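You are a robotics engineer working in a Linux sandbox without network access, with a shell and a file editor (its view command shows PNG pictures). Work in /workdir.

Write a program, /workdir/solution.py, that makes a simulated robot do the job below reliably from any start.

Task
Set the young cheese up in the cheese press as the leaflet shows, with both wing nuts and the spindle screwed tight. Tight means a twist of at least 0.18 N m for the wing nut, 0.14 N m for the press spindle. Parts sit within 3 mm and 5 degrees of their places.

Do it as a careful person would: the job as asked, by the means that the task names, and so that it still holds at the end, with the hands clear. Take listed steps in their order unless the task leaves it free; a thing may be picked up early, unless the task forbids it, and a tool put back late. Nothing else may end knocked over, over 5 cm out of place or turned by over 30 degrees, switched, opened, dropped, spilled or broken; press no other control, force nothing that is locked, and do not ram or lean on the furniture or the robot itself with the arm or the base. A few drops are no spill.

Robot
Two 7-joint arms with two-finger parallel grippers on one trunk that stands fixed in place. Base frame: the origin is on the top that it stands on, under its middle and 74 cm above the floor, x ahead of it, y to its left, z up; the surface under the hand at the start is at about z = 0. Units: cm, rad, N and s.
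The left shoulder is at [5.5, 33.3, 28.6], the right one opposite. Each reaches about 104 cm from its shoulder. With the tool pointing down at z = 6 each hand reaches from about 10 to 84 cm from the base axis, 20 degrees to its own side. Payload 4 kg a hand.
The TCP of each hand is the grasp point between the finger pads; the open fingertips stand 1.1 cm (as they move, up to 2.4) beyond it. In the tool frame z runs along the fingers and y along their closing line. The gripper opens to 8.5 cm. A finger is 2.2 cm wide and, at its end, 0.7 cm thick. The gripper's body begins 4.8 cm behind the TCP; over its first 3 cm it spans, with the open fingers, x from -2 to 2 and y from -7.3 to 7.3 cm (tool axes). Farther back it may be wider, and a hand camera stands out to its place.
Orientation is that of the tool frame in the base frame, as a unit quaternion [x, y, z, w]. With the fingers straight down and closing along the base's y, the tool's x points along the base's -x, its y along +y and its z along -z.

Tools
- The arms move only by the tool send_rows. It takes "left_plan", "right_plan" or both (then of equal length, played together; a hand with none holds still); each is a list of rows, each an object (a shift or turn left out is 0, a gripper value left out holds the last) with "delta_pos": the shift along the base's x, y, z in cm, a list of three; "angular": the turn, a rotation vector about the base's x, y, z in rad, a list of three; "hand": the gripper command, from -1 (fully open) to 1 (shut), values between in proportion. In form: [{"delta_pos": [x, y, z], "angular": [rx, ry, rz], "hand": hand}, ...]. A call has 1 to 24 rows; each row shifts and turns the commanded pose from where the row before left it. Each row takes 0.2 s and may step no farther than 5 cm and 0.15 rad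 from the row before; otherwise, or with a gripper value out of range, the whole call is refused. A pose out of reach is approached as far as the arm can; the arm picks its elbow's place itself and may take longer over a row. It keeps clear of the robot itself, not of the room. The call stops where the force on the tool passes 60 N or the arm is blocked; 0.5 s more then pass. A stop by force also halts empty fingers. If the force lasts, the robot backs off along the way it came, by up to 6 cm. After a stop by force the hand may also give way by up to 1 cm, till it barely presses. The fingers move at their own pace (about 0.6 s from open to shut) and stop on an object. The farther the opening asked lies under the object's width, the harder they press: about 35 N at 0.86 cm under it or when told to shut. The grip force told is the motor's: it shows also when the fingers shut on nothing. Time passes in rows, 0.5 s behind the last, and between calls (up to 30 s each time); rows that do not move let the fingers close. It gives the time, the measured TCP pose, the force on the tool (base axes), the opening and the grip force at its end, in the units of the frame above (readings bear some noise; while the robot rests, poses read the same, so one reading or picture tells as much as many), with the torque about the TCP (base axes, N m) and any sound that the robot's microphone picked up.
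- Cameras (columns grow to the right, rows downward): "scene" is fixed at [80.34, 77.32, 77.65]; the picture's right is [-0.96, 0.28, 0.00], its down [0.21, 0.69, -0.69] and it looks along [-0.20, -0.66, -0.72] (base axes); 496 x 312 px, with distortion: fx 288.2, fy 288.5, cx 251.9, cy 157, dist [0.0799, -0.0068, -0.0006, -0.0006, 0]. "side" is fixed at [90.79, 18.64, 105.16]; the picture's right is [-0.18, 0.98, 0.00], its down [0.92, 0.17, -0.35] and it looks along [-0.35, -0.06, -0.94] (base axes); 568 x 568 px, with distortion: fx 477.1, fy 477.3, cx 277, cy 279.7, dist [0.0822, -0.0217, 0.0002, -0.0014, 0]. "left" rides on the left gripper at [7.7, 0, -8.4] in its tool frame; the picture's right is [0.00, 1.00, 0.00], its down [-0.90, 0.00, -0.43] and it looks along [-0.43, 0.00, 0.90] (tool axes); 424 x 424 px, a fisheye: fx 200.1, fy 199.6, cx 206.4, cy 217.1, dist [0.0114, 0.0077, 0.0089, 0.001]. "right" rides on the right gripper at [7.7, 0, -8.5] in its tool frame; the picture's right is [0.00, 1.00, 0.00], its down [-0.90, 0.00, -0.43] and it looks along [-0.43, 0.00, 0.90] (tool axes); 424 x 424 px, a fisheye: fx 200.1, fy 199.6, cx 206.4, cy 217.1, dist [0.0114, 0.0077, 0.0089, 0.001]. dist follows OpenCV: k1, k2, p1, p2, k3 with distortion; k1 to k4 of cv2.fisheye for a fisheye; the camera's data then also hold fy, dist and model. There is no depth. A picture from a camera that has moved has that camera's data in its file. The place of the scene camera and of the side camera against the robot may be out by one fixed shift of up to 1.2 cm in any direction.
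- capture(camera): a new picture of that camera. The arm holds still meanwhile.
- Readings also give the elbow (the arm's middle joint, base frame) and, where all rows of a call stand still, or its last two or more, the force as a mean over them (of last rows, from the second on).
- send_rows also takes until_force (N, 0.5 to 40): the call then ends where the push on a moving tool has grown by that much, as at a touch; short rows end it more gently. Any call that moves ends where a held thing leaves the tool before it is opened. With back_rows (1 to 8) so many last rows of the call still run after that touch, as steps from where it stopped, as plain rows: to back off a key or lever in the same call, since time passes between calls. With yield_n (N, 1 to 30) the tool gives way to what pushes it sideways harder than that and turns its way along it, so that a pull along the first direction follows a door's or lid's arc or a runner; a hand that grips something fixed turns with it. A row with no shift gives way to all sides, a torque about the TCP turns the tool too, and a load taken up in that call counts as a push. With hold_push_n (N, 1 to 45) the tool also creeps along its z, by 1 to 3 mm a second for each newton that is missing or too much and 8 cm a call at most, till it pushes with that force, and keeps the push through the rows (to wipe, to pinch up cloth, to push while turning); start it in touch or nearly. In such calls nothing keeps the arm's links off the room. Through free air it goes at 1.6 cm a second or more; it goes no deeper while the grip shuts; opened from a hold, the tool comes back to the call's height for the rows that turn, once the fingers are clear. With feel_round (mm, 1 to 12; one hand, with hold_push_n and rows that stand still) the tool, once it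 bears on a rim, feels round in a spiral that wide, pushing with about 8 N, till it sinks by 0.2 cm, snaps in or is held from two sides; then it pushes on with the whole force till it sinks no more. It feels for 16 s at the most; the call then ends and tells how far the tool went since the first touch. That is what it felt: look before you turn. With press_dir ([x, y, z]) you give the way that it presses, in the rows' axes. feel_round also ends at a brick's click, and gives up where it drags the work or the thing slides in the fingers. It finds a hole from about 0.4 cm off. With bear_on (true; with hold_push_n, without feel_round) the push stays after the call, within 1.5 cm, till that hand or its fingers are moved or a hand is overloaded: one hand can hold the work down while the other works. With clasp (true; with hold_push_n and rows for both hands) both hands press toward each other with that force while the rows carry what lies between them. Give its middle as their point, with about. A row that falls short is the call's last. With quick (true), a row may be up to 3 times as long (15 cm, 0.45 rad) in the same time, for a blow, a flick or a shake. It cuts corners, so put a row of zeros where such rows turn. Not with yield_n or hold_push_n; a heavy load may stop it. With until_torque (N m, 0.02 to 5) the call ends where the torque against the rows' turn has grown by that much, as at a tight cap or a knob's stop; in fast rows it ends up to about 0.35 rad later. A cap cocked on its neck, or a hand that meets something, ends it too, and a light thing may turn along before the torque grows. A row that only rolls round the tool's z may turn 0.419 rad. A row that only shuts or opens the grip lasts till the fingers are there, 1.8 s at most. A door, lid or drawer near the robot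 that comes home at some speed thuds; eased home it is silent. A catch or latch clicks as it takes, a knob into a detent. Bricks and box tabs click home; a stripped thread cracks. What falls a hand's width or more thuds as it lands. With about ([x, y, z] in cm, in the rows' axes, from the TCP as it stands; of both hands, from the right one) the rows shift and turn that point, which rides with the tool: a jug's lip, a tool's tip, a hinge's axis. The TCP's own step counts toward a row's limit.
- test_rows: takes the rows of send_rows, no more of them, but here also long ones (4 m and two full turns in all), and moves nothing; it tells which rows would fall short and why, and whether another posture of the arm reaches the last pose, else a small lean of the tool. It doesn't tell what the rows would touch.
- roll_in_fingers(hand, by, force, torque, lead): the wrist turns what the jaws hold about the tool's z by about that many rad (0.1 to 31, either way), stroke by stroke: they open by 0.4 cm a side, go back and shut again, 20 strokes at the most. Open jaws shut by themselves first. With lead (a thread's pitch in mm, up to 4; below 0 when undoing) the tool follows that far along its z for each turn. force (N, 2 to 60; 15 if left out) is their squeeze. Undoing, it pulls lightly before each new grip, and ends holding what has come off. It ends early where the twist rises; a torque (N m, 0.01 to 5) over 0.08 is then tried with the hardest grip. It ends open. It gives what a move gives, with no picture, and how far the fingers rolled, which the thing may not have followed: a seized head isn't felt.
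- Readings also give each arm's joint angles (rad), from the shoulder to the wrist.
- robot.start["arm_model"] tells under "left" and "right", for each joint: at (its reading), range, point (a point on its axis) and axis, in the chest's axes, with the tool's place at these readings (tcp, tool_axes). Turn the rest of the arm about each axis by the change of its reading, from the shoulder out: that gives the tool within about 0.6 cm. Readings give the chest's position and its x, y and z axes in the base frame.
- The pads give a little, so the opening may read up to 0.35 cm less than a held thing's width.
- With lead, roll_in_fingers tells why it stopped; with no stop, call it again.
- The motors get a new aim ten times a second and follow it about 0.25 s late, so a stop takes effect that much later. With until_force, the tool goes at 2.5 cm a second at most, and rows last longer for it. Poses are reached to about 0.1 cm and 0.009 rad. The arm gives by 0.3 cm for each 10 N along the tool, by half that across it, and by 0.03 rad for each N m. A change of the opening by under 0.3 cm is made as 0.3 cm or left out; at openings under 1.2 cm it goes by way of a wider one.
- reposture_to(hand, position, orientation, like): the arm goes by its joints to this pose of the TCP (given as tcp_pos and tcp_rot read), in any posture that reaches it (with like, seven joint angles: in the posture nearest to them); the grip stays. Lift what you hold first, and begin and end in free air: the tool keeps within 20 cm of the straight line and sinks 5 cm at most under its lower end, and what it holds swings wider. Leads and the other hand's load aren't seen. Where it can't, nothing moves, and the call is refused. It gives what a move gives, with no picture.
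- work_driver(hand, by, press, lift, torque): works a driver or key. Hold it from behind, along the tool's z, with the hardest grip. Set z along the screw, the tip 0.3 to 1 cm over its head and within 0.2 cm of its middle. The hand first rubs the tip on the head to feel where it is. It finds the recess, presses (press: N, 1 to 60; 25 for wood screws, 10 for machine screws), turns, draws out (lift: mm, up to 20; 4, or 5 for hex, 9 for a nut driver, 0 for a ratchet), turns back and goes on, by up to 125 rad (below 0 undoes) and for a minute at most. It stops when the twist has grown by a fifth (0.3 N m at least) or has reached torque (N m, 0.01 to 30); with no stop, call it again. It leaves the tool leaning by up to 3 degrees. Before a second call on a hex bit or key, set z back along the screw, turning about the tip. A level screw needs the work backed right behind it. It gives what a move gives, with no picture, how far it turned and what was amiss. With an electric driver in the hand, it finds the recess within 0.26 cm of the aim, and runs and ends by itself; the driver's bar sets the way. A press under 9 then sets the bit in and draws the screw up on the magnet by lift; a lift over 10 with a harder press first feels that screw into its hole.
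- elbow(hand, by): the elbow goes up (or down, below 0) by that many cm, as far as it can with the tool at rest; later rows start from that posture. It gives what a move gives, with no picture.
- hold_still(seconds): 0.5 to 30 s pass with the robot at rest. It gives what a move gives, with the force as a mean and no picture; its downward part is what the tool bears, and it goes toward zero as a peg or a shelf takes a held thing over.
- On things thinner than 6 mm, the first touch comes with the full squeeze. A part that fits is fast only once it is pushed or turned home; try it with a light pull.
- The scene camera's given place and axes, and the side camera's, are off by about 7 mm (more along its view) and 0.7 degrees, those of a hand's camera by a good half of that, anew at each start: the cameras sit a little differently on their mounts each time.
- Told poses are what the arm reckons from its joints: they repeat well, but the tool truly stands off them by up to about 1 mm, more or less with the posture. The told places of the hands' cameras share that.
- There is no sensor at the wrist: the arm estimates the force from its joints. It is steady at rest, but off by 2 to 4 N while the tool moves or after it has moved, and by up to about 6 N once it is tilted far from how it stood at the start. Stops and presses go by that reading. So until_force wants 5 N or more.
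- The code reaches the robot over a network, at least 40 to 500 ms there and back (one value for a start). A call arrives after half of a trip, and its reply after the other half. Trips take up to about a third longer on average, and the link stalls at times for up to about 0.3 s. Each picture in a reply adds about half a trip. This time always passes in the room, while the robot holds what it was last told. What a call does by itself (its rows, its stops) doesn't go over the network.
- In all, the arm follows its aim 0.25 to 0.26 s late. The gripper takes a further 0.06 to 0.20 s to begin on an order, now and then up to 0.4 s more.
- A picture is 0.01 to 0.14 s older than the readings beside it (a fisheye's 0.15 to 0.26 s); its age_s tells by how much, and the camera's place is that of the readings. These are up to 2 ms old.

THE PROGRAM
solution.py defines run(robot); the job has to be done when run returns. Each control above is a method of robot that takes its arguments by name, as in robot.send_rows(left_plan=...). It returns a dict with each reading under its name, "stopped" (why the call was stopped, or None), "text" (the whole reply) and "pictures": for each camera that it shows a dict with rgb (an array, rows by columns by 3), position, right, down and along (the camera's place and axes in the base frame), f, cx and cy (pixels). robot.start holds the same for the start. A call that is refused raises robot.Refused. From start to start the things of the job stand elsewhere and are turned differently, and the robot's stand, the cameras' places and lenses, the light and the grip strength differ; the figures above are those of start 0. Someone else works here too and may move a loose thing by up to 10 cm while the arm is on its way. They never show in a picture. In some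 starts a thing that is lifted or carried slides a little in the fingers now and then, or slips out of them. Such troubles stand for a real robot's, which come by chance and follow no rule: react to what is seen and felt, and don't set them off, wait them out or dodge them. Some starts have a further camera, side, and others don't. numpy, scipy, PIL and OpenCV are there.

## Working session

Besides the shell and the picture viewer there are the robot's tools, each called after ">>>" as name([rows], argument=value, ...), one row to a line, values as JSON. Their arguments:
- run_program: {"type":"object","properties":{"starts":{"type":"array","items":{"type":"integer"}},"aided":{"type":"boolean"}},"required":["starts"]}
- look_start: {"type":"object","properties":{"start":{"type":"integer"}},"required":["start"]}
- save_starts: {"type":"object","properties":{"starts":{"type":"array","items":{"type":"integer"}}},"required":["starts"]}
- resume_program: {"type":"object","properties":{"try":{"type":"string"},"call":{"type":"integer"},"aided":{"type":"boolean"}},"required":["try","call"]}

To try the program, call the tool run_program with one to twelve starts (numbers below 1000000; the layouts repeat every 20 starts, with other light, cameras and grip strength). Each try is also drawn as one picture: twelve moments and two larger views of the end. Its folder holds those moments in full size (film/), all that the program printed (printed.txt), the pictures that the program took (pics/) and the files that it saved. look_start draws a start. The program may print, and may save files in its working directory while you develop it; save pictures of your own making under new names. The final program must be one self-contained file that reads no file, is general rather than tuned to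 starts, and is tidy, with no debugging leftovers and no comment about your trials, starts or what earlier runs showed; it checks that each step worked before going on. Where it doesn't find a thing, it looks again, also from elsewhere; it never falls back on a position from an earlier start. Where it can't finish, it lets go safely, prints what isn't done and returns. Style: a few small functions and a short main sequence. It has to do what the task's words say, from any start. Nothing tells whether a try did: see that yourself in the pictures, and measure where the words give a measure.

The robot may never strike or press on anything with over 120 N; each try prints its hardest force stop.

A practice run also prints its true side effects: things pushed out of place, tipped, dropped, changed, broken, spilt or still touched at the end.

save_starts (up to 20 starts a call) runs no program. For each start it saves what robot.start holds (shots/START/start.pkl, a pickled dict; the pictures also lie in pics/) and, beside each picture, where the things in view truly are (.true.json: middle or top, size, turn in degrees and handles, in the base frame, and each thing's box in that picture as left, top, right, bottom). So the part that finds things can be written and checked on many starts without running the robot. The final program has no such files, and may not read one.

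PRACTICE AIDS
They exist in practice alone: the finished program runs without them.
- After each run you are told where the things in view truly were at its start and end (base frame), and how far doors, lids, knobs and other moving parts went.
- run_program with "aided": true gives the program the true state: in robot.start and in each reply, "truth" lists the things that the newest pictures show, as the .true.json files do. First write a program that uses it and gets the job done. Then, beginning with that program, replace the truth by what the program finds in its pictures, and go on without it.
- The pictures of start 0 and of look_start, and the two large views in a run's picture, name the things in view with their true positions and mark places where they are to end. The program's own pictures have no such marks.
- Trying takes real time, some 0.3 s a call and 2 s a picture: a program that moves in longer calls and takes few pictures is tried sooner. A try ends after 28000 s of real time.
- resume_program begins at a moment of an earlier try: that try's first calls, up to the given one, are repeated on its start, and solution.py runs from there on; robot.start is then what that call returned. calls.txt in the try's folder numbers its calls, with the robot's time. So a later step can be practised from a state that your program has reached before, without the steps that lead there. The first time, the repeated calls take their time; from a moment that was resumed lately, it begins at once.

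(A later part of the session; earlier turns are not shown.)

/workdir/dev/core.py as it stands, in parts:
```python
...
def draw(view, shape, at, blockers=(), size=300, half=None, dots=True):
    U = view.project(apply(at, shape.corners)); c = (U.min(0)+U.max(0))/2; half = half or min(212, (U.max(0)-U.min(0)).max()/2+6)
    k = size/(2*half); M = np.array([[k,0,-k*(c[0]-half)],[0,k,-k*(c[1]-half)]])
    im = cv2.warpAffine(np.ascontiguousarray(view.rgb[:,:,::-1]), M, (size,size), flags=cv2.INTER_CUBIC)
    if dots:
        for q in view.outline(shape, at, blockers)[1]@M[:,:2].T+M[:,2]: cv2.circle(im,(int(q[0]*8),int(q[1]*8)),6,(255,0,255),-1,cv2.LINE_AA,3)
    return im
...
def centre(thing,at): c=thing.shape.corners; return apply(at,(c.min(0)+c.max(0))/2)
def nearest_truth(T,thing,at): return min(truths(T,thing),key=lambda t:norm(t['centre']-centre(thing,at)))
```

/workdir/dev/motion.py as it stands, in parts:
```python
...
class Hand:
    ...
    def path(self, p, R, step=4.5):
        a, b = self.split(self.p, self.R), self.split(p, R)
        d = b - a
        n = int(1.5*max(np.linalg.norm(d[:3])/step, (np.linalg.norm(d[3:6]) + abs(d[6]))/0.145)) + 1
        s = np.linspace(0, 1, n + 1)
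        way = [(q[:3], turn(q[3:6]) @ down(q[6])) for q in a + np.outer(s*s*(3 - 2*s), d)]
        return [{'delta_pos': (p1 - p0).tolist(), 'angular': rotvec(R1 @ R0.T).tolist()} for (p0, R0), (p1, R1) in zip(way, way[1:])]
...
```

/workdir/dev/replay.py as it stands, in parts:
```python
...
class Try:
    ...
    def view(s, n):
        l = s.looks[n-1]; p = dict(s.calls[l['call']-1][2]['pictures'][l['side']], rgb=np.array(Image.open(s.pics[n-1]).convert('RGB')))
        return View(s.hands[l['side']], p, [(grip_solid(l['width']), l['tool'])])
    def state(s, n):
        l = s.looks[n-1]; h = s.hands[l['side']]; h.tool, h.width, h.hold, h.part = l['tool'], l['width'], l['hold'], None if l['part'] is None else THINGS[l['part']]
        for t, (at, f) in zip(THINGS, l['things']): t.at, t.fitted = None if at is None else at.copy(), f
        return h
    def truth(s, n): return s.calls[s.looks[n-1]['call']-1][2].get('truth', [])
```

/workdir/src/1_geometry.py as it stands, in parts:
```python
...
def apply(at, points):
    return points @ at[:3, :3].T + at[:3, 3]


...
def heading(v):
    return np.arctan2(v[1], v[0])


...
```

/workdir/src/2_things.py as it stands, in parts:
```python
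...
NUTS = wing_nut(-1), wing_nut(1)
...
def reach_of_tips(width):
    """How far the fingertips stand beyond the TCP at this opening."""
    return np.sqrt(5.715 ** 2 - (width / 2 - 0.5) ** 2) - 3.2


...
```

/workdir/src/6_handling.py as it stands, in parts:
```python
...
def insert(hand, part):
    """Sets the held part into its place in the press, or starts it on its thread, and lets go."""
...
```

>>> run_program(starts=[9,12,16,18,40,41,43,44,57,48], aided=true)

```text
start 9: the program ran to its end; ended at 2072 s after 995 calls; force stops 0; side effects: none; picture: runs/025_start9/film.png
truly, at the start (base frame, cm): cheese press middle [51.7, -0.9, 7.5], turned -7.0 degrees; draining disc middle [59.5, -18.1, 2.0], turned 102.0 degrees; cheese mould middle [38.7, -22.1, 3.6], turned -175.0 degrees; young cheese middle [53.2, -20.4, 3.0], turned 13.0 degrees; wooden follower middle [59.1, -30.9, 2.8], turned 139.0 degrees; crossbar middle [63.7, 37.6, 1.6], turned -94.0 degrees; press spindle middle [47.0, 42.7, 3.3], turned 154.0 degrees; wing nut middle [58.1, 24.1, 1.9], turned -28.0 degrees; wing nut middle [53.7, 44.6, 1.9], turned -94.0 degrees; cheese press leaflet middle [25.0, 4.0, 13.3], turned 90.0 degrees; spindle parts board middle [52.9, 34.0, 1.9], turned 94.0 degrees; mould parts board middle [53.4, -25.5, 0.8], turned 102.0 degrees
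truly, at the end (base frame, cm): cheese press middle [51.8, -0.9, 7.5], turned -7.0 degrees; draining disc middle [51.7, -0.8, 2.2], turned 117.0 degrees; cheese mould middle [51.8, -0.9, 5.4], turned -156.0 degrees; young cheese middle [51.8, -1.0, 4.8], turned 42.0 degrees; wooden follower middle [51.8, -0.8, 8.9], turned -159.0 degrees; crossbar middle [51.8, -0.9, 13.0], turned 172.0 degrees; press spindle middle [51.8, -0.9, 14.3], turned -121.0 degrees; wing nut middle [58.7, -1.8, 14.8], turned 20.0 degrees; wing nut middle [44.8, 0.0, 14.8], turned -154.0 degrees; spindle parts board middle [51.7, 32.6, 1.9], turned 92.0 degrees; mould parts board middle [53.4, -25.5, 0.8], turned 102.0 degrees; kitchen door lever middle [22.9, -74.4, 28.1], turned to -0.0 degrees (shut 0.0, open 40.0)
truly, parts that move: kitchen door lever turns from 0 (shut) to 40 (open) degrees: -0 at the start, -0 to -0 on the way, -0 at the end
Trying the wing nut again: the wing nut slipped out of the fingers
Trying the wing nut again: the wing nut slipped out of the fingers
Trying the wing nut again: the hand met something on its way to the wing nut
Trying the wing nut again: the wing nut needs more room round it
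Trying the wing nut again: the hand met something on its way to the wing nut
Trying the wing nut again: the wing nut needs more room round it
Trying the wing nut again: the hand met something on its way to the wing nut
Trying the wing nut again: the wing nut needs more room round it
Trying the wing nut again: the fingers read 2.8 cm on the wing nut
Trying the wing nut again: the fingers read 1.68 cm on the wing nut
The cheese is set up in the press.
calls 995 shots 186 real 3022 cpu 66 mem 283

start 12: the program ran to its end; ended at 1676 s after 781 calls; force stops 0; side effects: none; picture: runs/025_start12/film.png
truly, at the start (base frame, cm): cheese press middle [49.1, -2.4, 7.5], turned -8.0 degrees; draining disc middle [60.3, -22.1, 2.0], turned 92.0 degrees; cheese mould middle [40.9, -22.5, 3.6], turned 54.0 degrees; young cheese middle [44.2, -14.7, 2.8], turned 123.0 degrees; wooden follower middle [39.3, -34.2, 2.8], turned 46.0 degrees; crossbar middle [63.4, 27.6, 1.6], turned 91.0 degrees; press spindle middle [48.9, 35.1, 3.3], turned 107.0 degrees; wing nut middle [58.4, 20.3, 1.9], turned -1.0 degrees; wing nut middle [56.4, 38.3, 1.9], turned -174.0 degrees; cheese press leaflet middle [24.8, 0.4, 13.3], turned 89.0 degrees; mould parts board middle [53.0, -28.4, 0.8], turned 92.0 degrees; spindle parts board middle [53.9, 27.4, 1.9], turned 91.0 degrees
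truly, at the end (base frame, cm): cheese press middle [49.1, -2.4, 7.5], turned -8.0 degrees; draining disc middle [49.0, -2.5, 2.2], turned 115.0 degrees; cheese mould middle [48.9, -2.5, 5.4], turned 71.0 degrees; young cheese middle [48.8, -2.6, 4.8], turned 83.0 degrees; wooden follower middle [49.0, -2.4, 8.9], turned 87.0 degrees; crossbar middle [49.0, -2.4, 13.0], turned 172.0 degrees; press spindle middle [49.0, -2.4, 14.3], turned -166.0 degrees; wing nut middle [42.1, -1.5, 14.8], turned 14.0 degrees; wing nut middle [56.0, -3.4, 14.8], turned -148.0 degrees; mould parts board middle [53.0, -28.4, 0.8], turned 92.0 degrees; spindle parts board middle [53.9, 27.4, 1.9], turned 91.0 degrees
The cheese is set up in the press.
calls 781 shots 117 real 2871 cpu 57 mem 283

start 16: the program ran to its end; ended at 1908 s after 880 calls; force stops 0; side effects: none; picture: runs/025_start16/film.png
truly, at the start (base frame, cm): cheese press middle [48.3, -3.0, 7.5], turned 86.0 degrees; draining disc middle [61.3, -24.2, 2.0], turned 92.0 degrees; cheese mould middle [37.5, -31.7, 3.3], turned -1.0 degrees; young cheese middle [52.1, -23.2, 3.0], turned 64.0 degrees; wooden follower middle [55.8, -41.7, 2.8], turned 1.0 degrees; crossbar middle [64.6, 30.1, 1.6], turned 92.0 degrees; press spindle middle [58.9, 33.0, 3.3], turned -68.0 degrees; wing nut middle [56.3, 18.2, 1.9], turned 34.0 degrees; wing nut middle [50.5, 39.4, 1.9], turned -55.0 degrees; cheese press leaflet middle [25.2, 2.0, 13.3], turned 83.0 degrees; spindle parts board middle [55.1, 29.7, 1.9], turned 92.0 degrees; mould parts board middle [54.0, -30.5, 0.8], turned 92.0 degrees
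truly, at the end (base frame, cm): cheese press middle [48.3, -3.0, 7.5], turned 86.0 degrees; draining disc middle [48.2, -3.0, 2.2], turned 121.0 degrees; cheese mould middle [48.2, -3.0, 5.4], turned -46.0 degrees; young cheese middle [48.3, -3.0, 4.8], turned 92.0 degrees; wooden follower middle [48.2, -3.0, 8.9], turned 54.0 degrees; crossbar middle [48.2, -3.0, 13.0], turned -94.0 degrees; press spindle middle [48.2, -3.0, 14.3], turned -131.0 degrees; wing nut middle [47.7, -10.0, 14.8], turned 9.0 degrees; wing nut middle [48.8, 4.0, 14.8], turned 35.0 degrees; mould parts board middle [54.0, -30.5, 0.8], turned 92.0 degrees; spindle parts board middle [55.1, 29.7, 1.9], turned 92.0 degrees
Trying the mould again: the mould slipped out of the fingers
Trying the mould again: the mould needs more room round it
Trying the crossbar again: the crossbar needs more room round it
Trying the crossbar again: the crossbar slipped out of the fingers
The cheese is set up in the press.
calls 880 shots 147 real 3054 cpu 47 mem 283

start 18: the program ran to its end; ended at 1798 s after 711 calls; force stops 0; side effects: none; picture: runs/025_start18/film.png
truly, at the start (base frame, cm): cheese press middle [51.7, -0.4, 7.5], turned 168.0 degrees; draining disc middle [59.4, -21.8, 2.0], turned 97.0 degrees; cheese mould middle [54.6, -34.7, 3.6], turned -166.0 degrees; young cheese middle [49.3, -24.5, 3.0], turned 92.0 degrees; wooden follower middle [51.9, -43.1, 2.5], turned 86.0 degrees; crossbar middle [62.9, 32.1, 1.6], turned -109.0 degrees; press spindle middle [52.4, 30.5, 3.3], turned 94.0 degrees; wing nut middle [53.7, 12.9, 1.1], turned 162.0 degrees; wing nut middle [47.9, 40.9, 1.9], turned -25.0 degrees; mould parts board middle [52.6, -28.6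, 0.8], turned 97.0 degrees; spindle parts board middle [54.0, 28.5, 1.9], turned 90.0 degrees; cheese press leaflet middle [25.0, -1.0, 13.3], turned 90.0 degrees
truly, at the end (base frame, cm): cheese press middle [51.7, -0.4, 7.5], turned 168.0 degrees; draining disc middle [51.7, -0.5, 2.2], turned 112.0 degrees; cheese mould middle [51.6, -0.5, 5.4], turned -135.0 degrees; young cheese middle [51.6, -0.5, 4.8], turned 112.0 degrees; wooden follower middle [51.7, -0.5, 8.9], turned -161.0 degrees; crossbar middle [51.8, -0.5, 13.0], turned 169.0 degrees; press spindle middle [51.8, -0.5, 14.3], turned -169.0 degrees; wing nut middle [44.8, 1.0, 14.8], turned -172.0 degrees; wing nut middle [58.6, -1.8, 14.8], turned 27.0 degrees; mould parts board middle [52.6, -28.6, 0.8], turned 97.0 degrees; spindle parts board middle [54.0, 28.5, 1.9], turned 90.0 degrees
The cheese is set up in the press.
calls 711 shots 119 real 2974 cpu 43 mem 283

start 40: the program ran to its end; ended at 1630 s after 622 calls; force stops 0; side effects: none; picture: runs/025_start40/film.png
truly, at the start (base frame, cm): cheese press middle [44.3, 12.9, 7.5], turned -97.0 degrees; draining disc middle [60.3, -13.8, 2.0], turned 86.0 degrees; cheese mould middle [69.7, -11.5, 3.3], turned -109.0 degrees; young cheese middle [48.6, -9.5, 3.0], turned -32.0 degrees; wooden follower middle [40.5, -23.0, 2.8], turned 67.0 degrees; crossbar middle [61.4, 37.6, 1.6], turned -86.0 degrees; press spindle middle [47.5, 46.1, 3.3], turned -72.0 degrees; wing nut middle [52.9, 29.5, 1.9], turned 43.0 degrees; wing nut middle [58.3, 52.0, 1.9], turned -108.0 degrees; mould parts board middle [52.4, -19.3, 0.8], turned 86.0 degrees; spindle parts board middle [52.1, 39.6, 1.9], turned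 87.0 degrees; cheese press leaflet middle [24.8, 7.6, 13.3], turned 92.0 degrees
truly, at the end (base frame, cm): cheese press middle [44.3, 12.9, 7.5], turned -97.0 degrees; draining disc middle [44.2, 12.9, 2.2], turned 113.0 degrees; cheese mould middle [44.3, 13.0, 5.4], turned 8.0 degrees; young cheese middle [44.3, 12.9, 4.8], turned -15.0 degrees; wooden follower middle [44.3, 13.0, 8.9], turned 109.0 degrees; crossbar middle [44.3, 12.9, 13.0], turned 84.0 degrees; press spindle middle [44.3, 12.9, 14.3], turned -149.0 degrees; wing nut middle [43.5, 6.0, 14.9], turned 36.0 degrees; wing nut middle [45.1, 19.9, 14.8], turned -129.0 degrees; spindle parts board middle [52.1, 39.6, 1.9], turned 87.0 degrees; mould parts board middle [52.4, -19.3, 0.8], turned 86.0 degrees; kitchen door lever middle [22.9, -69.4, 28.1], turned to -0.0 degrees (shut 0.0, open 40.0); cheese press leaflet middle [24.8, 7.6, 13.3], turned 92.0 degrees
truly, parts that move: kitchen door lever turns from 0 (shut) to 40 (open) degrees: -0 at the start, -0 to -0 on the way, -0 at the end
The cheese is set up in the press.
calls 622 shots 117 real 2584 cpu 40 mem 294

start 41: the program ran to its end; ended at 2263 s after 961 calls; force stops 0; side effects: none; picture: runs/025_start41/film.png
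truly, at the start (base frame, cm): cheese press middle [44.2, 12.2, 7.5], turned 16.0 degrees; draining disc middle [55.0, -9.3, 2.0], turned 98.0 degrees; cheese mould middle [59.3, -16.9, 3.6], turned -80.0 degrees; young cheese middle [43.4, -18.7, 3.0], turned 17.0 degrees; wooden follower middle [50.0, -27.2, 2.8], turned -166.0 degrees; crossbar middle [59.6, 43.0, 1.6], turned 70.0 degrees; press spindle middle [44.1, 46.4, 3.3], turned 14.0 degrees; wing nut middle [44.0, 28.4, 1.9], turned -123.0 degrees; wing nut middle [49.9, 52.4, 1.1], turned 29.0 degrees; cheese press leaflet middle [20.0, 2.7, 13.3], turned 89.0 degrees; mould parts board middle [48.3, -16.2, 0.8], turned 98.0 degrees; spindle parts board middle [49.0, 38.5, 1.9], turned 90.0 degrees
truly, at the end (base frame, cm): cheese press middle [44.2, 12.2, 7.5], turned 16.0 degrees; draining disc middle [44.2, 12.2, 2.2], turned -176.0 degrees; cheese mould middle [44.2, 12.2, 5.4], turned -38.0 degrees; young cheese middle [44.1, 12.3, 4.8], turned 47.0 degrees; wooden follower middle [44.2, 12.3, 8.9], turned -131.0 degrees; crossbar middle [44.3, 12.2, 13.0], turned 15.0 degrees; press spindle middle [43.9, 47.3, 3.1], turned 105.0 degrees; wing nut middle [37.5, 10.3, 14.8], turned -163.0 degrees; wing nut middle [50.5, 12.4, 2.7], turned -5.0 degrees; spindle parts board middle [49.0, 38.5, 1.9], turned 90.0 degrees; mould parts board middle [48.3, -16.2, 0.8], turned 98.0 degrees; kitchen door lever middle [17.9, -69.4, 28.1], turned to -0.0 degrees (shut 0.0, open 40.0)
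truly, parts that move: kitchen door lever turns from 0 (shut) to 40 (open) degrees: -0 at the start, -0 to -0 on the way, -0 at the end
Trying the wing nut again: stopped in row 2 (left hand): the held thing left the tool; the commanded pose is now the measured one
Trying the wing nut again: the fingers read 0.0 cm on the wing nut
Trying the wing nut again: the fingers read 0.0 cm on the wing nut
Trying the wing nut again: the fingers read 0.0 cm on the wing nut
Trying the wing nut again: the fingers read 0.0 cm on the wing nut
Trying the wing nut again: the fingers read 0.0 cm on the wing nut
Trying the wing nut again: the fingers read 0.0 cm on the wing nut
Trying the wing nut again: the fingers read 0.0 cm on the wing nut
Trying the wing nut again: the fingers read 0.0 cm on the wing nut
Trying the wing nut again: the fingers read 0.0 cm on the wing nut
Trying the wing nut again: the fingers read 0.0 cm on the wing nut
Trying the wing nut again: the fingers read 0.0 cm on the wing nut
Trying the wing nut again: the fingers read 0.0 cm on the wing nut
Gave up: the wing nut could not be fitted. Not done: wing nut, spindle
calls 961 shots 193 real 3054 cpu 190 mem 292

start 43: the program ran to its end; ended at 1765 s after 733 calls; force stops 0; side effects: none; picture: runs/025_start43/film.png
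truly, at the start (base frame, cm): cheese press middle [49.7, -3.6, 7.5], turned -46.0 degrees; draining disc middle [61.5, -29.5, 2.0], turned 90.0 degrees; cheese mould middle [66.5, -43.8, 3.6], turned 168.0 degrees; young cheese middle [48.2, -20.4, 2.6], turned -107.0 degrees; wooden follower middle [41.8, -41.7, 2.8], turned -18.0 degrees; crossbar middle [64.9, 33.1, 1.6], turned -109.0 degrees; press spindle middle [45.9, 24.3, 4.7], turned 93.0 degrees; wing nut middle [51.2, 17.2, 1.9], turned 12.0 degrees; wing nut middle [52.0, 25.9, 1.9], turned -120.0 degrees; mould parts board middle [54.0, -35.5, 0.8], turned 90.0 degrees; spindle parts board middle [54.4, 24.8, 1.9], turned 93.0 degrees; cheese press leaflet middle [27.0, -10.1, 13.3], turned 89.0 degrees
truly, at the end (base frame, cm): cheese press middle [49.7, -3.6, 7.5], turned -46.0 degrees; draining disc middle [49.6, -3.5, 2.2], turned 103.0 degrees; cheese mould middle [49.6, -3.6, 5.4], turned 172.0 degrees; young cheese middle [49.4, -3.6, 4.8], turned -100.0 degrees; wooden follower middle [49.7, -3.6, 8.9], turned 12.0 degrees; crossbar middle [49.6, -3.5, 13.0], turned 134.0 degrees; press spindle middle [49.6, -3.5, 14.3], turned 156.0 degrees; wing nut middle [54.6, -8.6, 14.8], turned -2.0 degrees; wing nut middle [44.8, 1.4, 14.8], turned -165.0 degrees; mould parts board middle [54.0, -35.5, 0.8], turned 90.0 degrees; spindle parts board middle [54.4, 24.8, 1.9], turned 93.0 degrees; cheese press leaflet middle [27.0, -10.1, 13.3], turned 89.0 degrees
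Trying the cheese again: the cheese slipped out of the fingers
Trying the crossbar again: the crossbar slipped out of the fingers
Trying the wing nut again: the wing nut slipped out of the fingers
The cheese is set up in the press.
calls 733 shots 139 real 2615 cpu 67 mem 283

start 44: the program ran to its end; ended at 1628 s after 726 calls; force stops 0; side effects: none; picture: runs/025_start44/film.png
truly, at the start (base frame, cm): cheese press middle [39.2, -2.7, 7.5], turned 92.0 degrees; draining disc middle [56.1, -27.1, 2.0], turned 87.0 degrees; cheese mould middle [60.4, -35.4, 3.6], turned -88.0 degrees; young cheese middle [51.3, -18.9, 2.8], turned -110.0 degrees; wooden follower middle [35.6, -20.3, 2.8], turned -154.0 degrees; crossbar middle [50.2, 34.5, 1.6], turned -179.0 degrees; press spindle middle [40.5, 28.5, 4.7], turned 90.0 degrees; wing nut middle [47.5, 13.0, 0.8], turned 26.0 degrees; wing nut middle [52.2, 44.2, 0.8], turned 179.0 degrees; spindle parts board middle [49.0, 28.5, 1.9], turned 90.0 degrees; mould parts board middle [48.2, -32.7, 0.8], turned 87.0 degrees; cheese press leaflet middle [19.7, 1.2, 13.3], turned 91.0 degrees
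truly, at the end (base frame, cm): cheese press middle [39.2, -2.7, 7.5], turned 91.0 degrees; draining disc middle [39.2, -2.7, 2.2], turned 148.0 degrees; cheese mould middle [39.1, -2.7, 5.4], turned -33.0 degrees; young cheese middle [38.9, -2.7, 4.8], turned -144.0 degrees; wooden follower middle [39.1, -2.6, 8.9], turned -141.0 degrees; crossbar middle [39.2, -2.8, 13.0], turned 91.0 degrees; press spindle middle [39.2, -2.8, 14.3], turned 144.0 degrees; wing nut middle [39.4, -9.7, 14.8], turned 66.0 degrees; wing nut middle [39.0, 4.3, 14.8], turned 110.0 degrees; mould parts board middle [48.2, -32.7, 0.8], turned 87.0 degrees; spindle parts board middle [49.0, 28.5, 1.9], turned 90.0 degrees
The cheese is set up in the press.
calls 726 shots 121 real 2783 cpu 48 mem 286

start 57: the program ran to its end; ended at 1572 s after 708 calls; force stops 0; side effects: none; picture: runs/025_start57/film.png
truly, at the start (base frame, cm): cheese press middle [48.9, -3.5, 7.5], turned -62.0 degrees; draining disc middle [61.5, -24.5, 2.0], turned 90.0 degrees; cheese mould middle [67.4, -44.6, 3.3], turned 9.0 degrees; young cheese middle [50.9, -22.0, 3.0], turned 48.0 degrees; wooden follower middle [40.5, -38.4, 2.8], turned -21.0 degrees; crossbar middle [62.3, 41.1, 1.6], turned 76.0 degrees; press spindle middle [45.2, 35.2, 3.3], turned -92.0 degrees; wing nut middle [49.3, 10.6, 1.1], turned -6.0 degrees; wing nut middle [46.3, 44.1, 0.8], turned 14.0 degrees; mould parts board middle [54.0, -30.5, 0.8], turned 90.0 degrees; cheese press leaflet middle [24.8, -1.5, 13.3], turned 83.0 degrees; spindle parts board middle [54.0, 28.5, 1.9], turned 90.0 degrees
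truly, at the end (base frame, cm): cheese press middle [48.9, -3.5, 7.5], turned -63.0 degrees; draining disc middle [48.9, -3.5, 2.2], turned 136.0 degrees; cheese mould middle [48.8, -3.4, 5.4], turned 51.0 degrees; young cheese middle [48.8, -3.4, 4.8], turned 94.0 degrees; wooden follower middle [48.9, -3.3, 8.9], turned 33.0 degrees; crossbar middle [48.9, -3.4, 13.0], turned -63.0 degrees; press spindle middle [48.9, -3.4, 14.3], turned -131.0 degrees; wing nut middle [52.1, -9.7, 14.8], turned 16.0 degrees; wing nut middle [45.7, 2.7, 14.8], turned -110.0 degrees; mould parts board middle [54.0, -30.5, 0.8], turned 90.0 degrees; spindle parts board middle [54.0, 28.5, 1.9], turned 90.0 degrees
Trying the wing nut again: the wing nut needs more room round it
The cheese is set up in the press.
calls 708 shots 126 real 2470 cpu 43 mem 283

start 48: the program ran to its end; ended at 1572 s after 740 calls; force stops 0; side effects: none; picture: runs/025_start48/film.png
truly, at the start (base frame, cm): cheese press middle [49.9, -3.1, 7.5], turned 108.0 degrees; draining disc middle [60.1, -24.8, 2.0], turned 90.0 degrees; cheese mould middle [66.8, -37.9, 3.6], turned -124.0 degrees; young cheese middle [53.0, -20.2, 3.0], turned -3.0 degrees; wooden follower middle [49.7, -33.9, 2.8], turned -103.0 degrees; crossbar middle [51.8, 39.9, 1.6], turned -170.0 degrees; press spindle middle [45.7, 31.0, 3.3], turned 156.0 degrees; wing nut middle [52.7, 12.6, 1.1], turned -21.0 degrees; wing nut middle [54.3, 27.9, 1.9], turned 0.0 degrees; cheese press leaflet middle [27.4, 6.7, 13.3], turned 89.0 degrees; mould parts board middle [52.6, -30.9, 0.8], turned 90.0 degrees; spindle parts board middle [53.9, 29.1, 1.9], turned 91.0 degrees
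truly, at the end (base frame, cm): cheese press middle [49.9, -3.1, 7.5], turned 108.0 degrees; draining disc middle [49.9, -3.1, 2.2], turned 128.0 degrees; cheese mould middle [49.9, -3.1, 5.4], turned -65.0 degrees; young cheese middle [49.8, -3.1, 4.8], turned 36.0 degrees; wooden follower middle [49.8, -3.1, 8.9], turned -69.0 degrees; crossbar middle [50.0, -3.1, 13.0], turned 108.0 degrees; press spindle middle [50.0, -3.1, 14.3], turned -125.0 degrees; wing nut middle [47.7, 3.6, 14.8], turned 9.0 degrees; wing nut middle [52.0, -9.7, 14.8], turned 26.0 degrees; mould parts board middle [52.6, -30.9, 0.8], turned 90.0 degrees; spindle parts board middle [53.9, 29.1, 1.9], turned 91.0 degrees; cheese press leaflet middle [27.4, 6.7, 13.3], turned 89.0 degrees
The cheese is set up in the press.
calls 740 shots 117 real 2685 cpu 43 mem 283
```

```bash
cd /workdir; grep -a -n -B22 -A32 "Trying the wing nut again: stopped" runs/025_start41/dev.txt | cut -c1-150; grep -a "roomiest" runs/025_start41/dev.txt | tail -11; cat dev/l2.py
```

```text
191-[464/94][467/95][470/96]  guess wing nut [69.87 37.9   1.41] 81 0.23
192-  guess wing nut [62.95 44.82  1.02] 54 0.19
193-  guess wing nut [63.93 32.51  0.48] 76 0.19
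194-  guess wing nut [64.19 40.03  2.  ] 167 0.19
195-  guess wing nut [69.75 37.96  1.9 ] 83 0.19
196-  guess wing nut [47.22 31.07  1.9 ] 48 0.0
197-[474/97][477/98][480/99][483/100][488/101][491/102][494/103][497/104]  recheck press [ 0.01 -0.11  0.  ] 0.1 0.52
198-  guess spindle [47.6  48.29  2.95] 90 0.61
199-  guess wing nut [40.26 38.21  0.64] 37 0.29
200-  guess wing nut [50.    9.67  3.23] 125 0.48
201-  guess holder [40.61 38.31 -0.  ] 0 0.68
202-[504/105][507/106][510/107]  recheck press [0.05 0.1  0.  ] 0.1 0.77
203-  in press wing nut [ 0.19 -0.04  0.8 ] 3.5 0.06
204-  guess wing nut [50.03  9.71  3.31] 130 0.52
205-in place? wing nut [ -1.45  -4.04 -12.11] 130.3
206-in place? wing nut [ -1.45  -4.04 -12.11] 130.3
207-roomiest wing nut 8 0.52 2.1 [51.28  8.25  4.51  0.26  0.14 -0.   -0.56]
208-[517/108]  recheck wing nut [-0.01 -0.    0.07] 130.1 0.6
209-  last view 0.66
210-[520/109]  recheck wing nut [-0.01  0.01  0.01] 128.9 0.62
211-  last view 0.69
212-STOP 521 stopped in row 2 (left hand): the held thing left the tool; the commanded pose is now the measured one
213:Trying the wing nut again: stopped in row 2 (left hand): the held thing left the tool; the commanded pose is now the measured one
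214-[532/110][535/111][538/112]  recheck press [ 0.01 -0.03  0.  ] 0.0 0.76
215-  in press wing nut [0.5  0.3  0.67] 10.9 0.09
216-  guess wing nut [50.84 11.41  3.13] 124 0.48
217-in place? wing nut [ -0.81  -3.29 -12.2 ] 124.0
218-in place? wing nut [ -0.81  -3.29 -12.2 ] 124.0
219-roomiest wing nut 2 0.28 4.0 [51.9   9.31  4.26  0.27  0.14 -0.   -0.61]
220-[545/113]  recheck wing nut [ 0.   -0.02  0.11] 125.3 0.61
221-  last view 0.74
222-[548/114]  recheck wing nut [ 0.03 -0.01  0.06] 126.3 0.63
223-  last view 0.68
224-closed wing nut 0.0
225-Trying the wing nut again: the fingers read 0.0 cm on the wing nut
226-[560/115][563/116][566/117]  recheck press [0.   0.01 0.  ] 0.1 0.73
227-  in press wing nut [-0.43  0.35 -0.14] 6.1 0.1
228-  guess wing nut [51.52 13.39  2.7 ] 91 0.54
229-in place? wing nut [  0.29  -1.74 -12.1 ] 90.9
230-in place? wing nut [  0.29  -1.74 -12.1 ] 90.9
231-roomiest wing nut 2 0.59 3.9 [52.93 10.76  4.08  0.46  0.39 -0.    1.52]
232-[574/118]  recheck wing nut [-0.07 -0.    0.14] 92.0 0.62
233-  last view 0.68
234-[577/119]  recheck wing nut [-0.01 -0.02  0.01] 92.1 0.65
235-  last view 0.73
236-closed wing nut 0.0
237-Trying the wing nut again: the fingers read 0.0 cm on the wing nut
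238-[589/120][592/121][595/122]  recheck press [-0.1   0.11  0.  ] 0.0 0.79
239-  in press wing nut [-0.12 -0.34 -0.15] 10.1 0.13
240-  guess wing nut [50.36 13.44  2.82] 98 0.48
241-in place? wing nut [ -1.04  -1.43 -12.1 ] 97.7
242-in place? wing nut [ -1.04  -1.43 -12.1 ] 97.7
243-roomiest wing nut 12 0.31 1.2 [52.73 11.07  4.39  0.31  0.32 -0.   -1.53]
244-[601/123]  recheck wing nut [ 0.01 -0.02 -0.04] 96.4 0.61
245-  last view 0.63
roomiest wing nut 2 0.59 3.9 [52.93 10.76  4.08  0.46  0.39 -0.    1.52]
roomiest wing nut 12 0.31 1.2 [52.73 11.07  4.39  0.31  0.32 -0.   -1.53]
roomiest wing nut 10 0.28 0.6 [52.61 10.77  4.37  0.31  0.32 -0.   -0.32]
roomiest wing nut 8 0.31 0.6 [52.79 10.84  4.38  0.29  0.34 -0.   -0.27]
roomiest wing nut 4 0.32 0.8 [52.61 10.31  4.43  0.4   0.21 -0.   -0.62]
roomiest wing nut 10 0.24 0.8 [52.56 10.31  4.35  0.4   0.2  -0.   -0.65]
roomiest wing nut 9 0.19 0.7 [52.6  10.37  4.3   0.41  0.19 -0.   -0.67]
roomiest wing nut 5 0.34 0.6 [53.12 11.06  4.4   0.26  0.37 -0.   -0.16]
roomiest wing nut 9 0.2 0.7 [52.62 10.39  4.32  0.41  0.19 -0.   -0.67]
roomiest wing nut 2 0.32 3.0 [52.03 10.82  4.29  0.42  0.43 -0.   -1.53]
roomiest wing nut 14 0.37 0.7 [51.91 10.    4.33  0.44  0.08 -0.   -0.92]
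import pickle,sys,numpy as np
np.set_printoptions(suppress=True,precision=2,linewidth=170)
L=pickle.load(open(sys.argv[1]+'/log.pkl','rb')); side=sys.argv[2]
for i,(n,k,r) in enumerate(L['calls'],1):
    if isinstance(r,str) or n=='capture': continue
    if int(sys.argv[3])<=i<=int(sys.argv[4]):
        rows=k.get(side+'_plan',[])
        if n=='send_rows' and not rows: continue
        print(i,n[:4],len(rows),'t%.1f'%r['t'],np.array(r[side+'_tcp_pos']),'F',np.array(r[side+'_force']).round(0),'w',r[side+'_grip_width'],'ff',r[side+'_finger_force'],'tq',r[side+'_wrist_torque'][2],[round((1-x['hand'])*4.25,2) for x in rows if 'hand' in x],(r['stopped'] or '')[10:60])
```

```bash
cd /workdir && sed -n 150,192p runs/025_start41/dev.txt | cut -c1-140; python3 dev/l2.py runs/025_start41 left 425 462
```

```text
  stroke 4 [-0.01  0.04  0.05] 0.11 -0.13 2.11 False
  stroke 5 [ 0.01  0.02 -0.05] -0.02 0.01 2.11 False
  stroke 6 [-0.01 -0.07  0.03] 0.14 0.11 2.16 False
  stroke 7 [-0.02  0.01  0.03] -0.04 0.02 2.16 False
  stroke 8 [-0.03  0.03  0.06] 0.07 0.0 2.09 False
  stroke 9 [-0.03 -0.05  0.05] 0.12 0.1 2.09 False
  stroke 10 [-0.02  0.02  0.05] 0.21 0.08 2.11 False
  stroke 11 [0.07 0.12 0.05] 0.04 0.23 1.96 True
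    twist 0.19    twist -0.05    twist 0.17    twist 0.49STOP 389 stopped in row 1 (left hand): the held thing left the tool; the commanded 
    twist -0.04    twist 0.04  stroke 12 [ 0.04  0.07 -0.  ] 0.02 0.47 2.16 True
    twist 0.45    twist 0.71[403/81][406/82][409/83]  recheck press [ 0.05 -0.01  0.  ] 0.3 0.82
  in press wing nut [0.03 0.01 0.06] 1.0 0.58
in place? wing nut [ 0.04 -0.    0.06] 1.0
[414/84][417/85][420/86]  guess wing nut [49.96 52.42  0.11] 1 0.61
in place? wing nut [  9.52  37.1  -13.69] 0.7
in place? wing nut [  9.52  37.1  -13.69] 0.7
roomiest wing nut 5 2.36 1.8 [49.99 52.41  2.96  0.    0.01 -0.    0.09]
[426/87]  recheck wing nut [ 0.   -0.02 -0.  ] 1.0 0.62
  last view 0.66
[429/88]  recheck wing nut [ 0.03 -0.01  0.  ] 0.2 0.63
  last view 0.69
closed wing nut 1.68
roomiest wing nut 19 0.94 1.7 [51.18 14.26 17.68 -0.01  0.01  0.    1.46]
[436/89]  held [0.01 0.03 0.39] [0.12 0.37 3.99] 0.14
  slid [-0.09  0.06  0.58] [-0.39  8.48  2.38] 0.26
  recheck press [ 0.02 -0.1   0.  ] 0.0 0.78
[440/90]  held [0.   0.02 0.09] [-0.99 -0.65  3.  ] 0.17
  slid [-0.1   0.06  0.25] [  0.5  -16.96   0.76] 0.31
  recheck press [-0.01 -0.    0.  ] 0.1 0.77
settle [0.03 0.01 0.08] [-0.31 -0.19  0.1 ]
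lowered wing nut False -0.29
TEXT heard: thud
[453/91][456/92][459/93]  recheck press [0.   0.03 0.  ] 0.3 0.78
  in press wing nut [ 0.04 -0.01  0.03] 1.2 0.21
  guess wing nut [52.31 15.2  14.49] 86 0.22
  guess wing nut [50.56  9.88  2.63] 164 0.23
  guess wing nut [35.02 14.74  2.15] 162 0.32
  guess wing nut [70.36 37.23  1.03] 152 0.39
  guess wing nut [37.34  4.57  1.89] 113 0.26
  guess wing nut [70.36 37.3   1.02] 154 0.4
  guess wing nut [ 38.07 -13.46   1.27] 46 0.33
[464/94][467/95][470/96]  guess wing nut [69.87 37.9   1.41] 81 0.23
  guess wing nut [62.95 44.82  1.02] 54 0.19
425 hold 0 t954.4 [50.01 52.36  7.99] F [1. 1. 2.] w 3.23 ff 0.1 tq 0.23 [] 
427 send 9 t958.2 [50.04 52.46  3.16] F [-1.  0.  4.] w 3.23 ff 0.1 tq 0.19 [] 
428 hold 0 t959.5 [50.04 52.46  3.16] F [-1.  0.  4.] w 3.23 ff 0.1 tq 0.22 [] 
430 send 2 t961.5 [50.18 52.43  3.24] F [ 2. -1.  6.] w 1.68 ff 29.9 tq 0.01 [0.0] 
431 send 6 t963.9 [49.97 52.44  5.92] F [ 1. -0.  0.] w 1.68 ff 29.7 tq -0.09 [] 
432 send 6 t966.0 [50.   52.45 19.65] F [ 1. -1.  1.] w 1.68 ff 30.1 tq 0.01 [] 
433 send 24 t971.8 [51.1  16.4  21.01] F [ 0. -0.  1.] w 1.68 ff 29.5 tq 0.03 [] 
434 send 5 t973.6 [51.16 14.26 21.13] F [ 0. -1. -0.] w 1.68 ff 29.8 tq 0.09 [] 
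435 hold 0 t974.9 [51.16 14.28 21.14] F [ 0. -1. -0.] w 1.68 ff 30.1 tq 0.09 [] 
437 send 4 t977.0 [51.42 14.71 21.67] F [ 2. -1.  0.] w 1.68 ff 30.3 tq -0.04 [] 
438 send 2 t978.2 [51.3  14.66 20.58] F [0. 0. 0.] w 1.68 ff 29.9 tq 0.16 [] 
439 hold 0 t979.6 [51.31 14.65 20.59] F [0. 0. 0.] w 1.68 ff 29.7 tq 0.16 [] 
441 send 5 t981.9 [51.08 13.95 19.29] F [-0. -0.  0.] w 1.68 ff 29.5 tq 0.04 [] 
442 send 2 t983.1 [50.97 14.04 19.77] F [ 0. -1. -0.] w 1.68 ff 29.2 tq -0.07 [] 
443 send 2 t984.3 [50.92 13.95 19.22] F [-0. -1.  1.] w 1.68 ff 29.3 tq -0.04 [] 
444 send 2 t985.5 [51.06 13.97 19.81] F [ 0. -0. -1.] w 1.68 ff 29.8 tq -0.1 [] 
445 send 2 t986.7 [51.03 14.   19.31] F [ 0. -1.  0.] w 1.68 ff 29.7 tq 0.17 [] 
446 send 8 t989.1 [50.97 14.07 18.24] F [ 1. -0.  1.] w 1.68 ff 29.0 tq 0.16 [] 
447 send 16 t994.5 [51.05 14.18 18.2 ] F [0. 0. 2.] w 1.64 ff 30.0 tq -0.25 [] 
448 send 2 t996.1 [51.11 14.18 18.07] F [ 0. -1.  0.] w 2.67 ff 0.0 tq -0.07 [2.64] 
449 send 7 t998.3 [51.46 15.01 24.06] F [ 2. -1. -0.] w 2.67 ff 0.0 tq -0.06 [] 
450 send 2 t1000.0 [51.45 15.01 24.03] F [ 2. -1. -0.] w 8.53 ff 0.0 tq -0.07 [8.5] 
451 send 7 t1002.2 [50.97 14.15 22.53] F [1. 0. 1.] w 8.53 ff 0.0 tq 0.04 [] 
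452 hold 0 t1003.5 [50.98 14.15 22.54] F [1. 0. 1.] w 8.53 ff 0.1 tq 0.04 [] 
454 send 22 t1009.2 [50.95 14.07 22.54] F [0. 0. 0.] w 8.53 ff 0.1 tq -0.09 [] 
455 hold 0 t1010.5 [50.97 14.07 22.55] F [0. 0. 0.] w 8.53 ff 0.0 tq -0.06 [] 
457 send 22 t1016.2 [50.98 14.09 22.56] F [ 1. -1.  0.] w 8.53 ff 0.0 tq -0.02 [] 
458 hold 0 t1017.5 [50.98 14.09 22.55] F [ 1. -1.  0.] w 8.53 ff 0.1 tq -0.03 [] 
460 send 2 t1025.8 [50.98 14.09 22.55] F [ 1. -1.  0.] w 8.53 ff 0.0 tq -0.02 [8.5] 
461 send 12 t1028.9 [70.51 37.   17.61] F [-0. -0.  0.] w 8.53 ff 0.0 tq 0.12 [] 
462 send 4 t1030.5 [70.46 36.83 11.03] F [1. 0. 0.] w 8.53 ff 0.1 tq 0.09 [] 
```

```bash
cd /workdir && cat > dev/q5.py <<'E'
import sys; sys.path.insert(0,'dev')
from replay import *
T=Try('025_start41'); ims=[]
for n in (88,89,90):
    h=T.state(n); v=T.view(n); part=h.part or min(NUTS,key=lambda p:norm(p.middle-h.tool[:3,3]))
    t=nearest_truth(T.truth(n),part,part.at); print(n,t,centre(part,part.at),(np.array(t['centre'])-centre(part,part.at))@h.tool[:3,:3], heading(part.at[:,0])*57.3)
    ims.append(np.vstack([draw(v,part.shape,part.at,size=360,half=45,dots=d) for d in (0,1)]))
cv2.imwrite('tmp/p1.png',np.hstack(ims))
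for i in range(429,450):
    r=T.calls[i-1][2]
    tr=[t for t in r.get('truth',[]) if t['name']=='wing nut' and t['centre'][0]>45]
    print(i,r.get('left_tcp_pos'),[(t['centre'],t['tilt'],t['yaw']) for t in tr])
E
python3 dev/q5.py
```

```text
88 {'name': 'wing nut', 'centre': [49.9, 52.4, 1.1], 'size': [4.0, 1.8, 2.1], 'yaw': 29.0, 'tilt': 0, 'foot_top_z': [0.0, 2.1]} [49.98 52.41  1.16] [-0.07 -0.03  0.06] 28.978608412638895
89 {'name': 'wing nut', 'centre': [51.2, 14.5, 19.0], 'size': [4.0, 1.8, 2.1], 'yaw': 38.0, 'tilt': 3, 'foot_top_z': [17.8, 20.1]} [51.   14.16 19.06] [0.4  0.01 0.06] 60.69256494219515
90 {'name': 'wing nut', 'centre': [51.2, 14.6, 18.4], 'size': [4.0, 1.8, 2.1], 'yaw': 41.0, 'tilt': 11, 'foot_top_z': [17.0, 19.9]} [50.96 14.08 18.  ] [ 0.51 -0.03 -0.48] 61.61600720268767
429 None [([49.9, 52.4, 1.1], 0, 29.0)]
430 [50.18, 52.43, 3.24] [([50.4, 52.5, 1.1], 3, 6.0)]
431 [49.97, 52.44, 5.92] [([50.2, 52.5, 3.8], 3, 6.0)]
432 [50.0, 52.45, 19.65] [([50.2, 52.5, 17.5], 3, 6.0)]
433 [51.1, 16.4, 21.01] [([51.2, 16.6, 18.9], 3, 36.0)]
434 [51.16, 14.26, 21.13] [([51.2, 14.5, 19.0], 3, 38.0)]
435 [51.16, 14.28, 21.14] [([51.2, 14.5, 19.0], 3, 38.0)]
436 None [([51.2, 14.5, 19.0], 3, 38.0)]
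437 [51.42, 14.71, 21.67] [([51.3, 14.7, 19.5], 11, 40.0)]
438 [51.3, 14.66, 20.58] [([51.2, 14.6, 18.4], 11, 41.0)]
439 [51.31, 14.65, 20.59] [([51.2, 14.6, 18.4], 11, 41.0)]
440 None [([51.2, 14.6, 18.4], 11, 41.0)]
441 [51.08, 13.95, 19.29] [([51.3, 14.5, 17.2], 6, 40.0)]
442 [50.97, 14.04, 19.77] [([51.2, 14.5, 17.7], 7, 41.0)]
443 [50.92, 13.95, 19.22] [([51.1, 14.4, 17.1], 6, 40.0)]
444 [51.06, 13.97, 19.81] [([51.3, 14.5, 17.7], 7, 41.0)]
445 [51.03, 14.0, 19.31] [([51.2, 14.5, 17.2], 6, 41.0)]
446 [50.97, 14.07, 18.24] [([51.2, 14.6, 16.2], 7, 41.0)]
447 [51.05, 14.18, 18.2] [([50.8, 13.6, 16.1], 5, -139.0)]
448 [51.11, 14.18, 18.07] [([50.7, 9.8, 2.6], 128, 96.0)]
449 [51.46, 15.01, 24.06] [([50.7, 9.8, 2.6], 128, 96.0)]
```

View /workdir/tmp/p1.png

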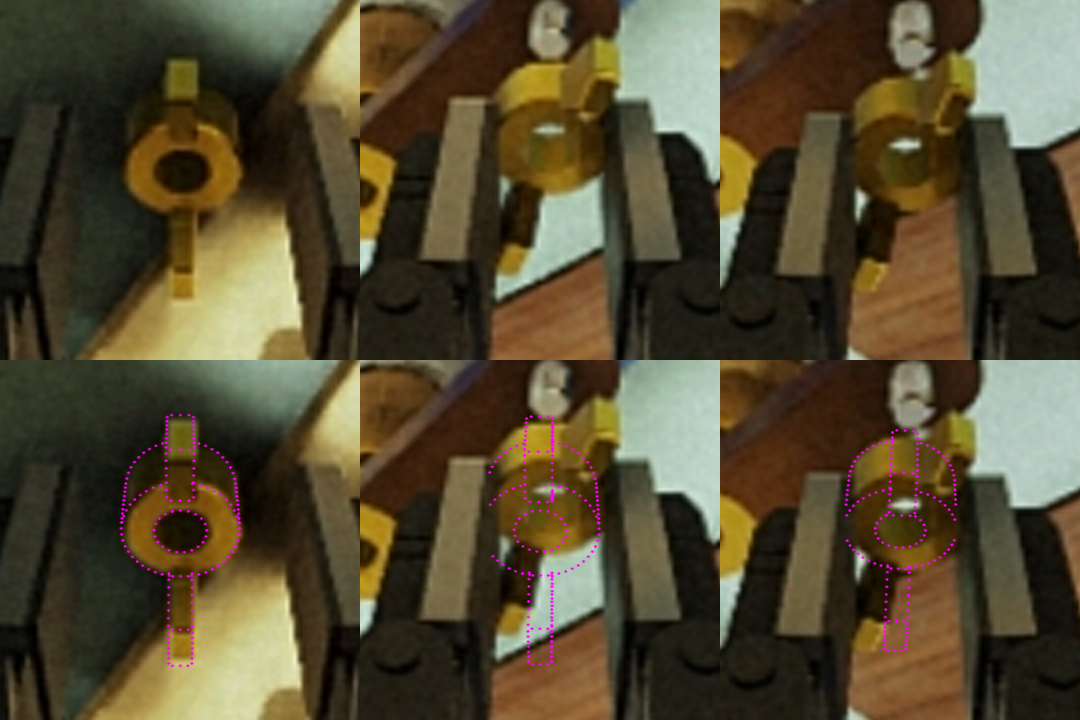

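```bash
cd /workdir && cat > dev/q5.py <<'E'
import sys; sys.path.insert(0,'dev')
from replay import *
T=Try('025_start41'); ims=[]
ns=[n for n in range(105,len(T.looks)) if T.looks[n-1]['width']<8 and T.looks[n]['width']>8]
for n in ns[:12]:
    h=T.state(n); v=T.view(n); part=min(NUTS,key=lambda p:norm(p.middle-h.tool[:3,3]))
    t=nearest_truth(T.truth(n),part,part.at); 
    loc=apply(inv(h.tool),apply(part.at,part.shape.cloud)); tip=reach_of_tips(1)
    print(n,t['tilt'],(np.array(t['centre'])-centre(part,part.at)).round(1),'middle in tool',apply(inv(h.tool),part.middle)-[0,0,tip],'share',((abs(loc[:,0])<1.1)&(loc[:,2]<tip)).mean().round(2),'w',h.width)
    ims.append(draw(v,part.shape,part.at,size=280,half=60,dots=0))
cv2.imwrite('tmp/p1.png',np.vstack([np.hstack(ims[i:i+4]) for i in (0,4,8)]))
E
python3 dev/q5.py
```

```text
109 128 [-0.1  0.  -0.1] middle in tool [-0.95 -0.26 -0.28] share 0.39 w 3.44
114 128 [-0.   0.1 -0. ] middle in tool [-1.    0.06 -0.39] share 0.4 w 5.45
119 90 [-0.1  0.  -0.1] middle in tool [ 0.88  0.29 -0.23] share 0.32 w 5.28
124 90 [ 0.  -0.1  0. ] middle in tool [-1.58  0.75  0.55] share 0.04 w 2.65
137 90 [-0. -0. -0.] middle in tool [-1.73  0.33  0.26] share 0.03 w 2.0
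142 90 [-0.1  0.1 -0. ] middle in tool [-1.72  0.39  0.23] share 0.03 w 2.09
147 101 [-0.1  0.1 -0. ] middle in tool [-1.62  1.07  0.29] share 0.01 w 2.24
152 100 [-0.1 -0.  -0. ] middle in tool [-1.65  1.04  0.23] share 0.01 w 2.16
165 90 [-0.1 -0.  -0. ] middle in tool [-1.73  0.97  0.23] share 0.01 w 2.11
170 90 [-0.1  0.1 -0. ] middle in tool [-1.64  0.4   0.23] share 0.05 w 2.09
175 90 [-0.1 -0.  -0. ] middle in tool [-1.72  1.1   0.32] share 0.0 w 2.09
180 90 [-0.1 -0.  -0.1] middle in tool [-0.83 -0.12  0.01] share 0.28 w 4.44
```

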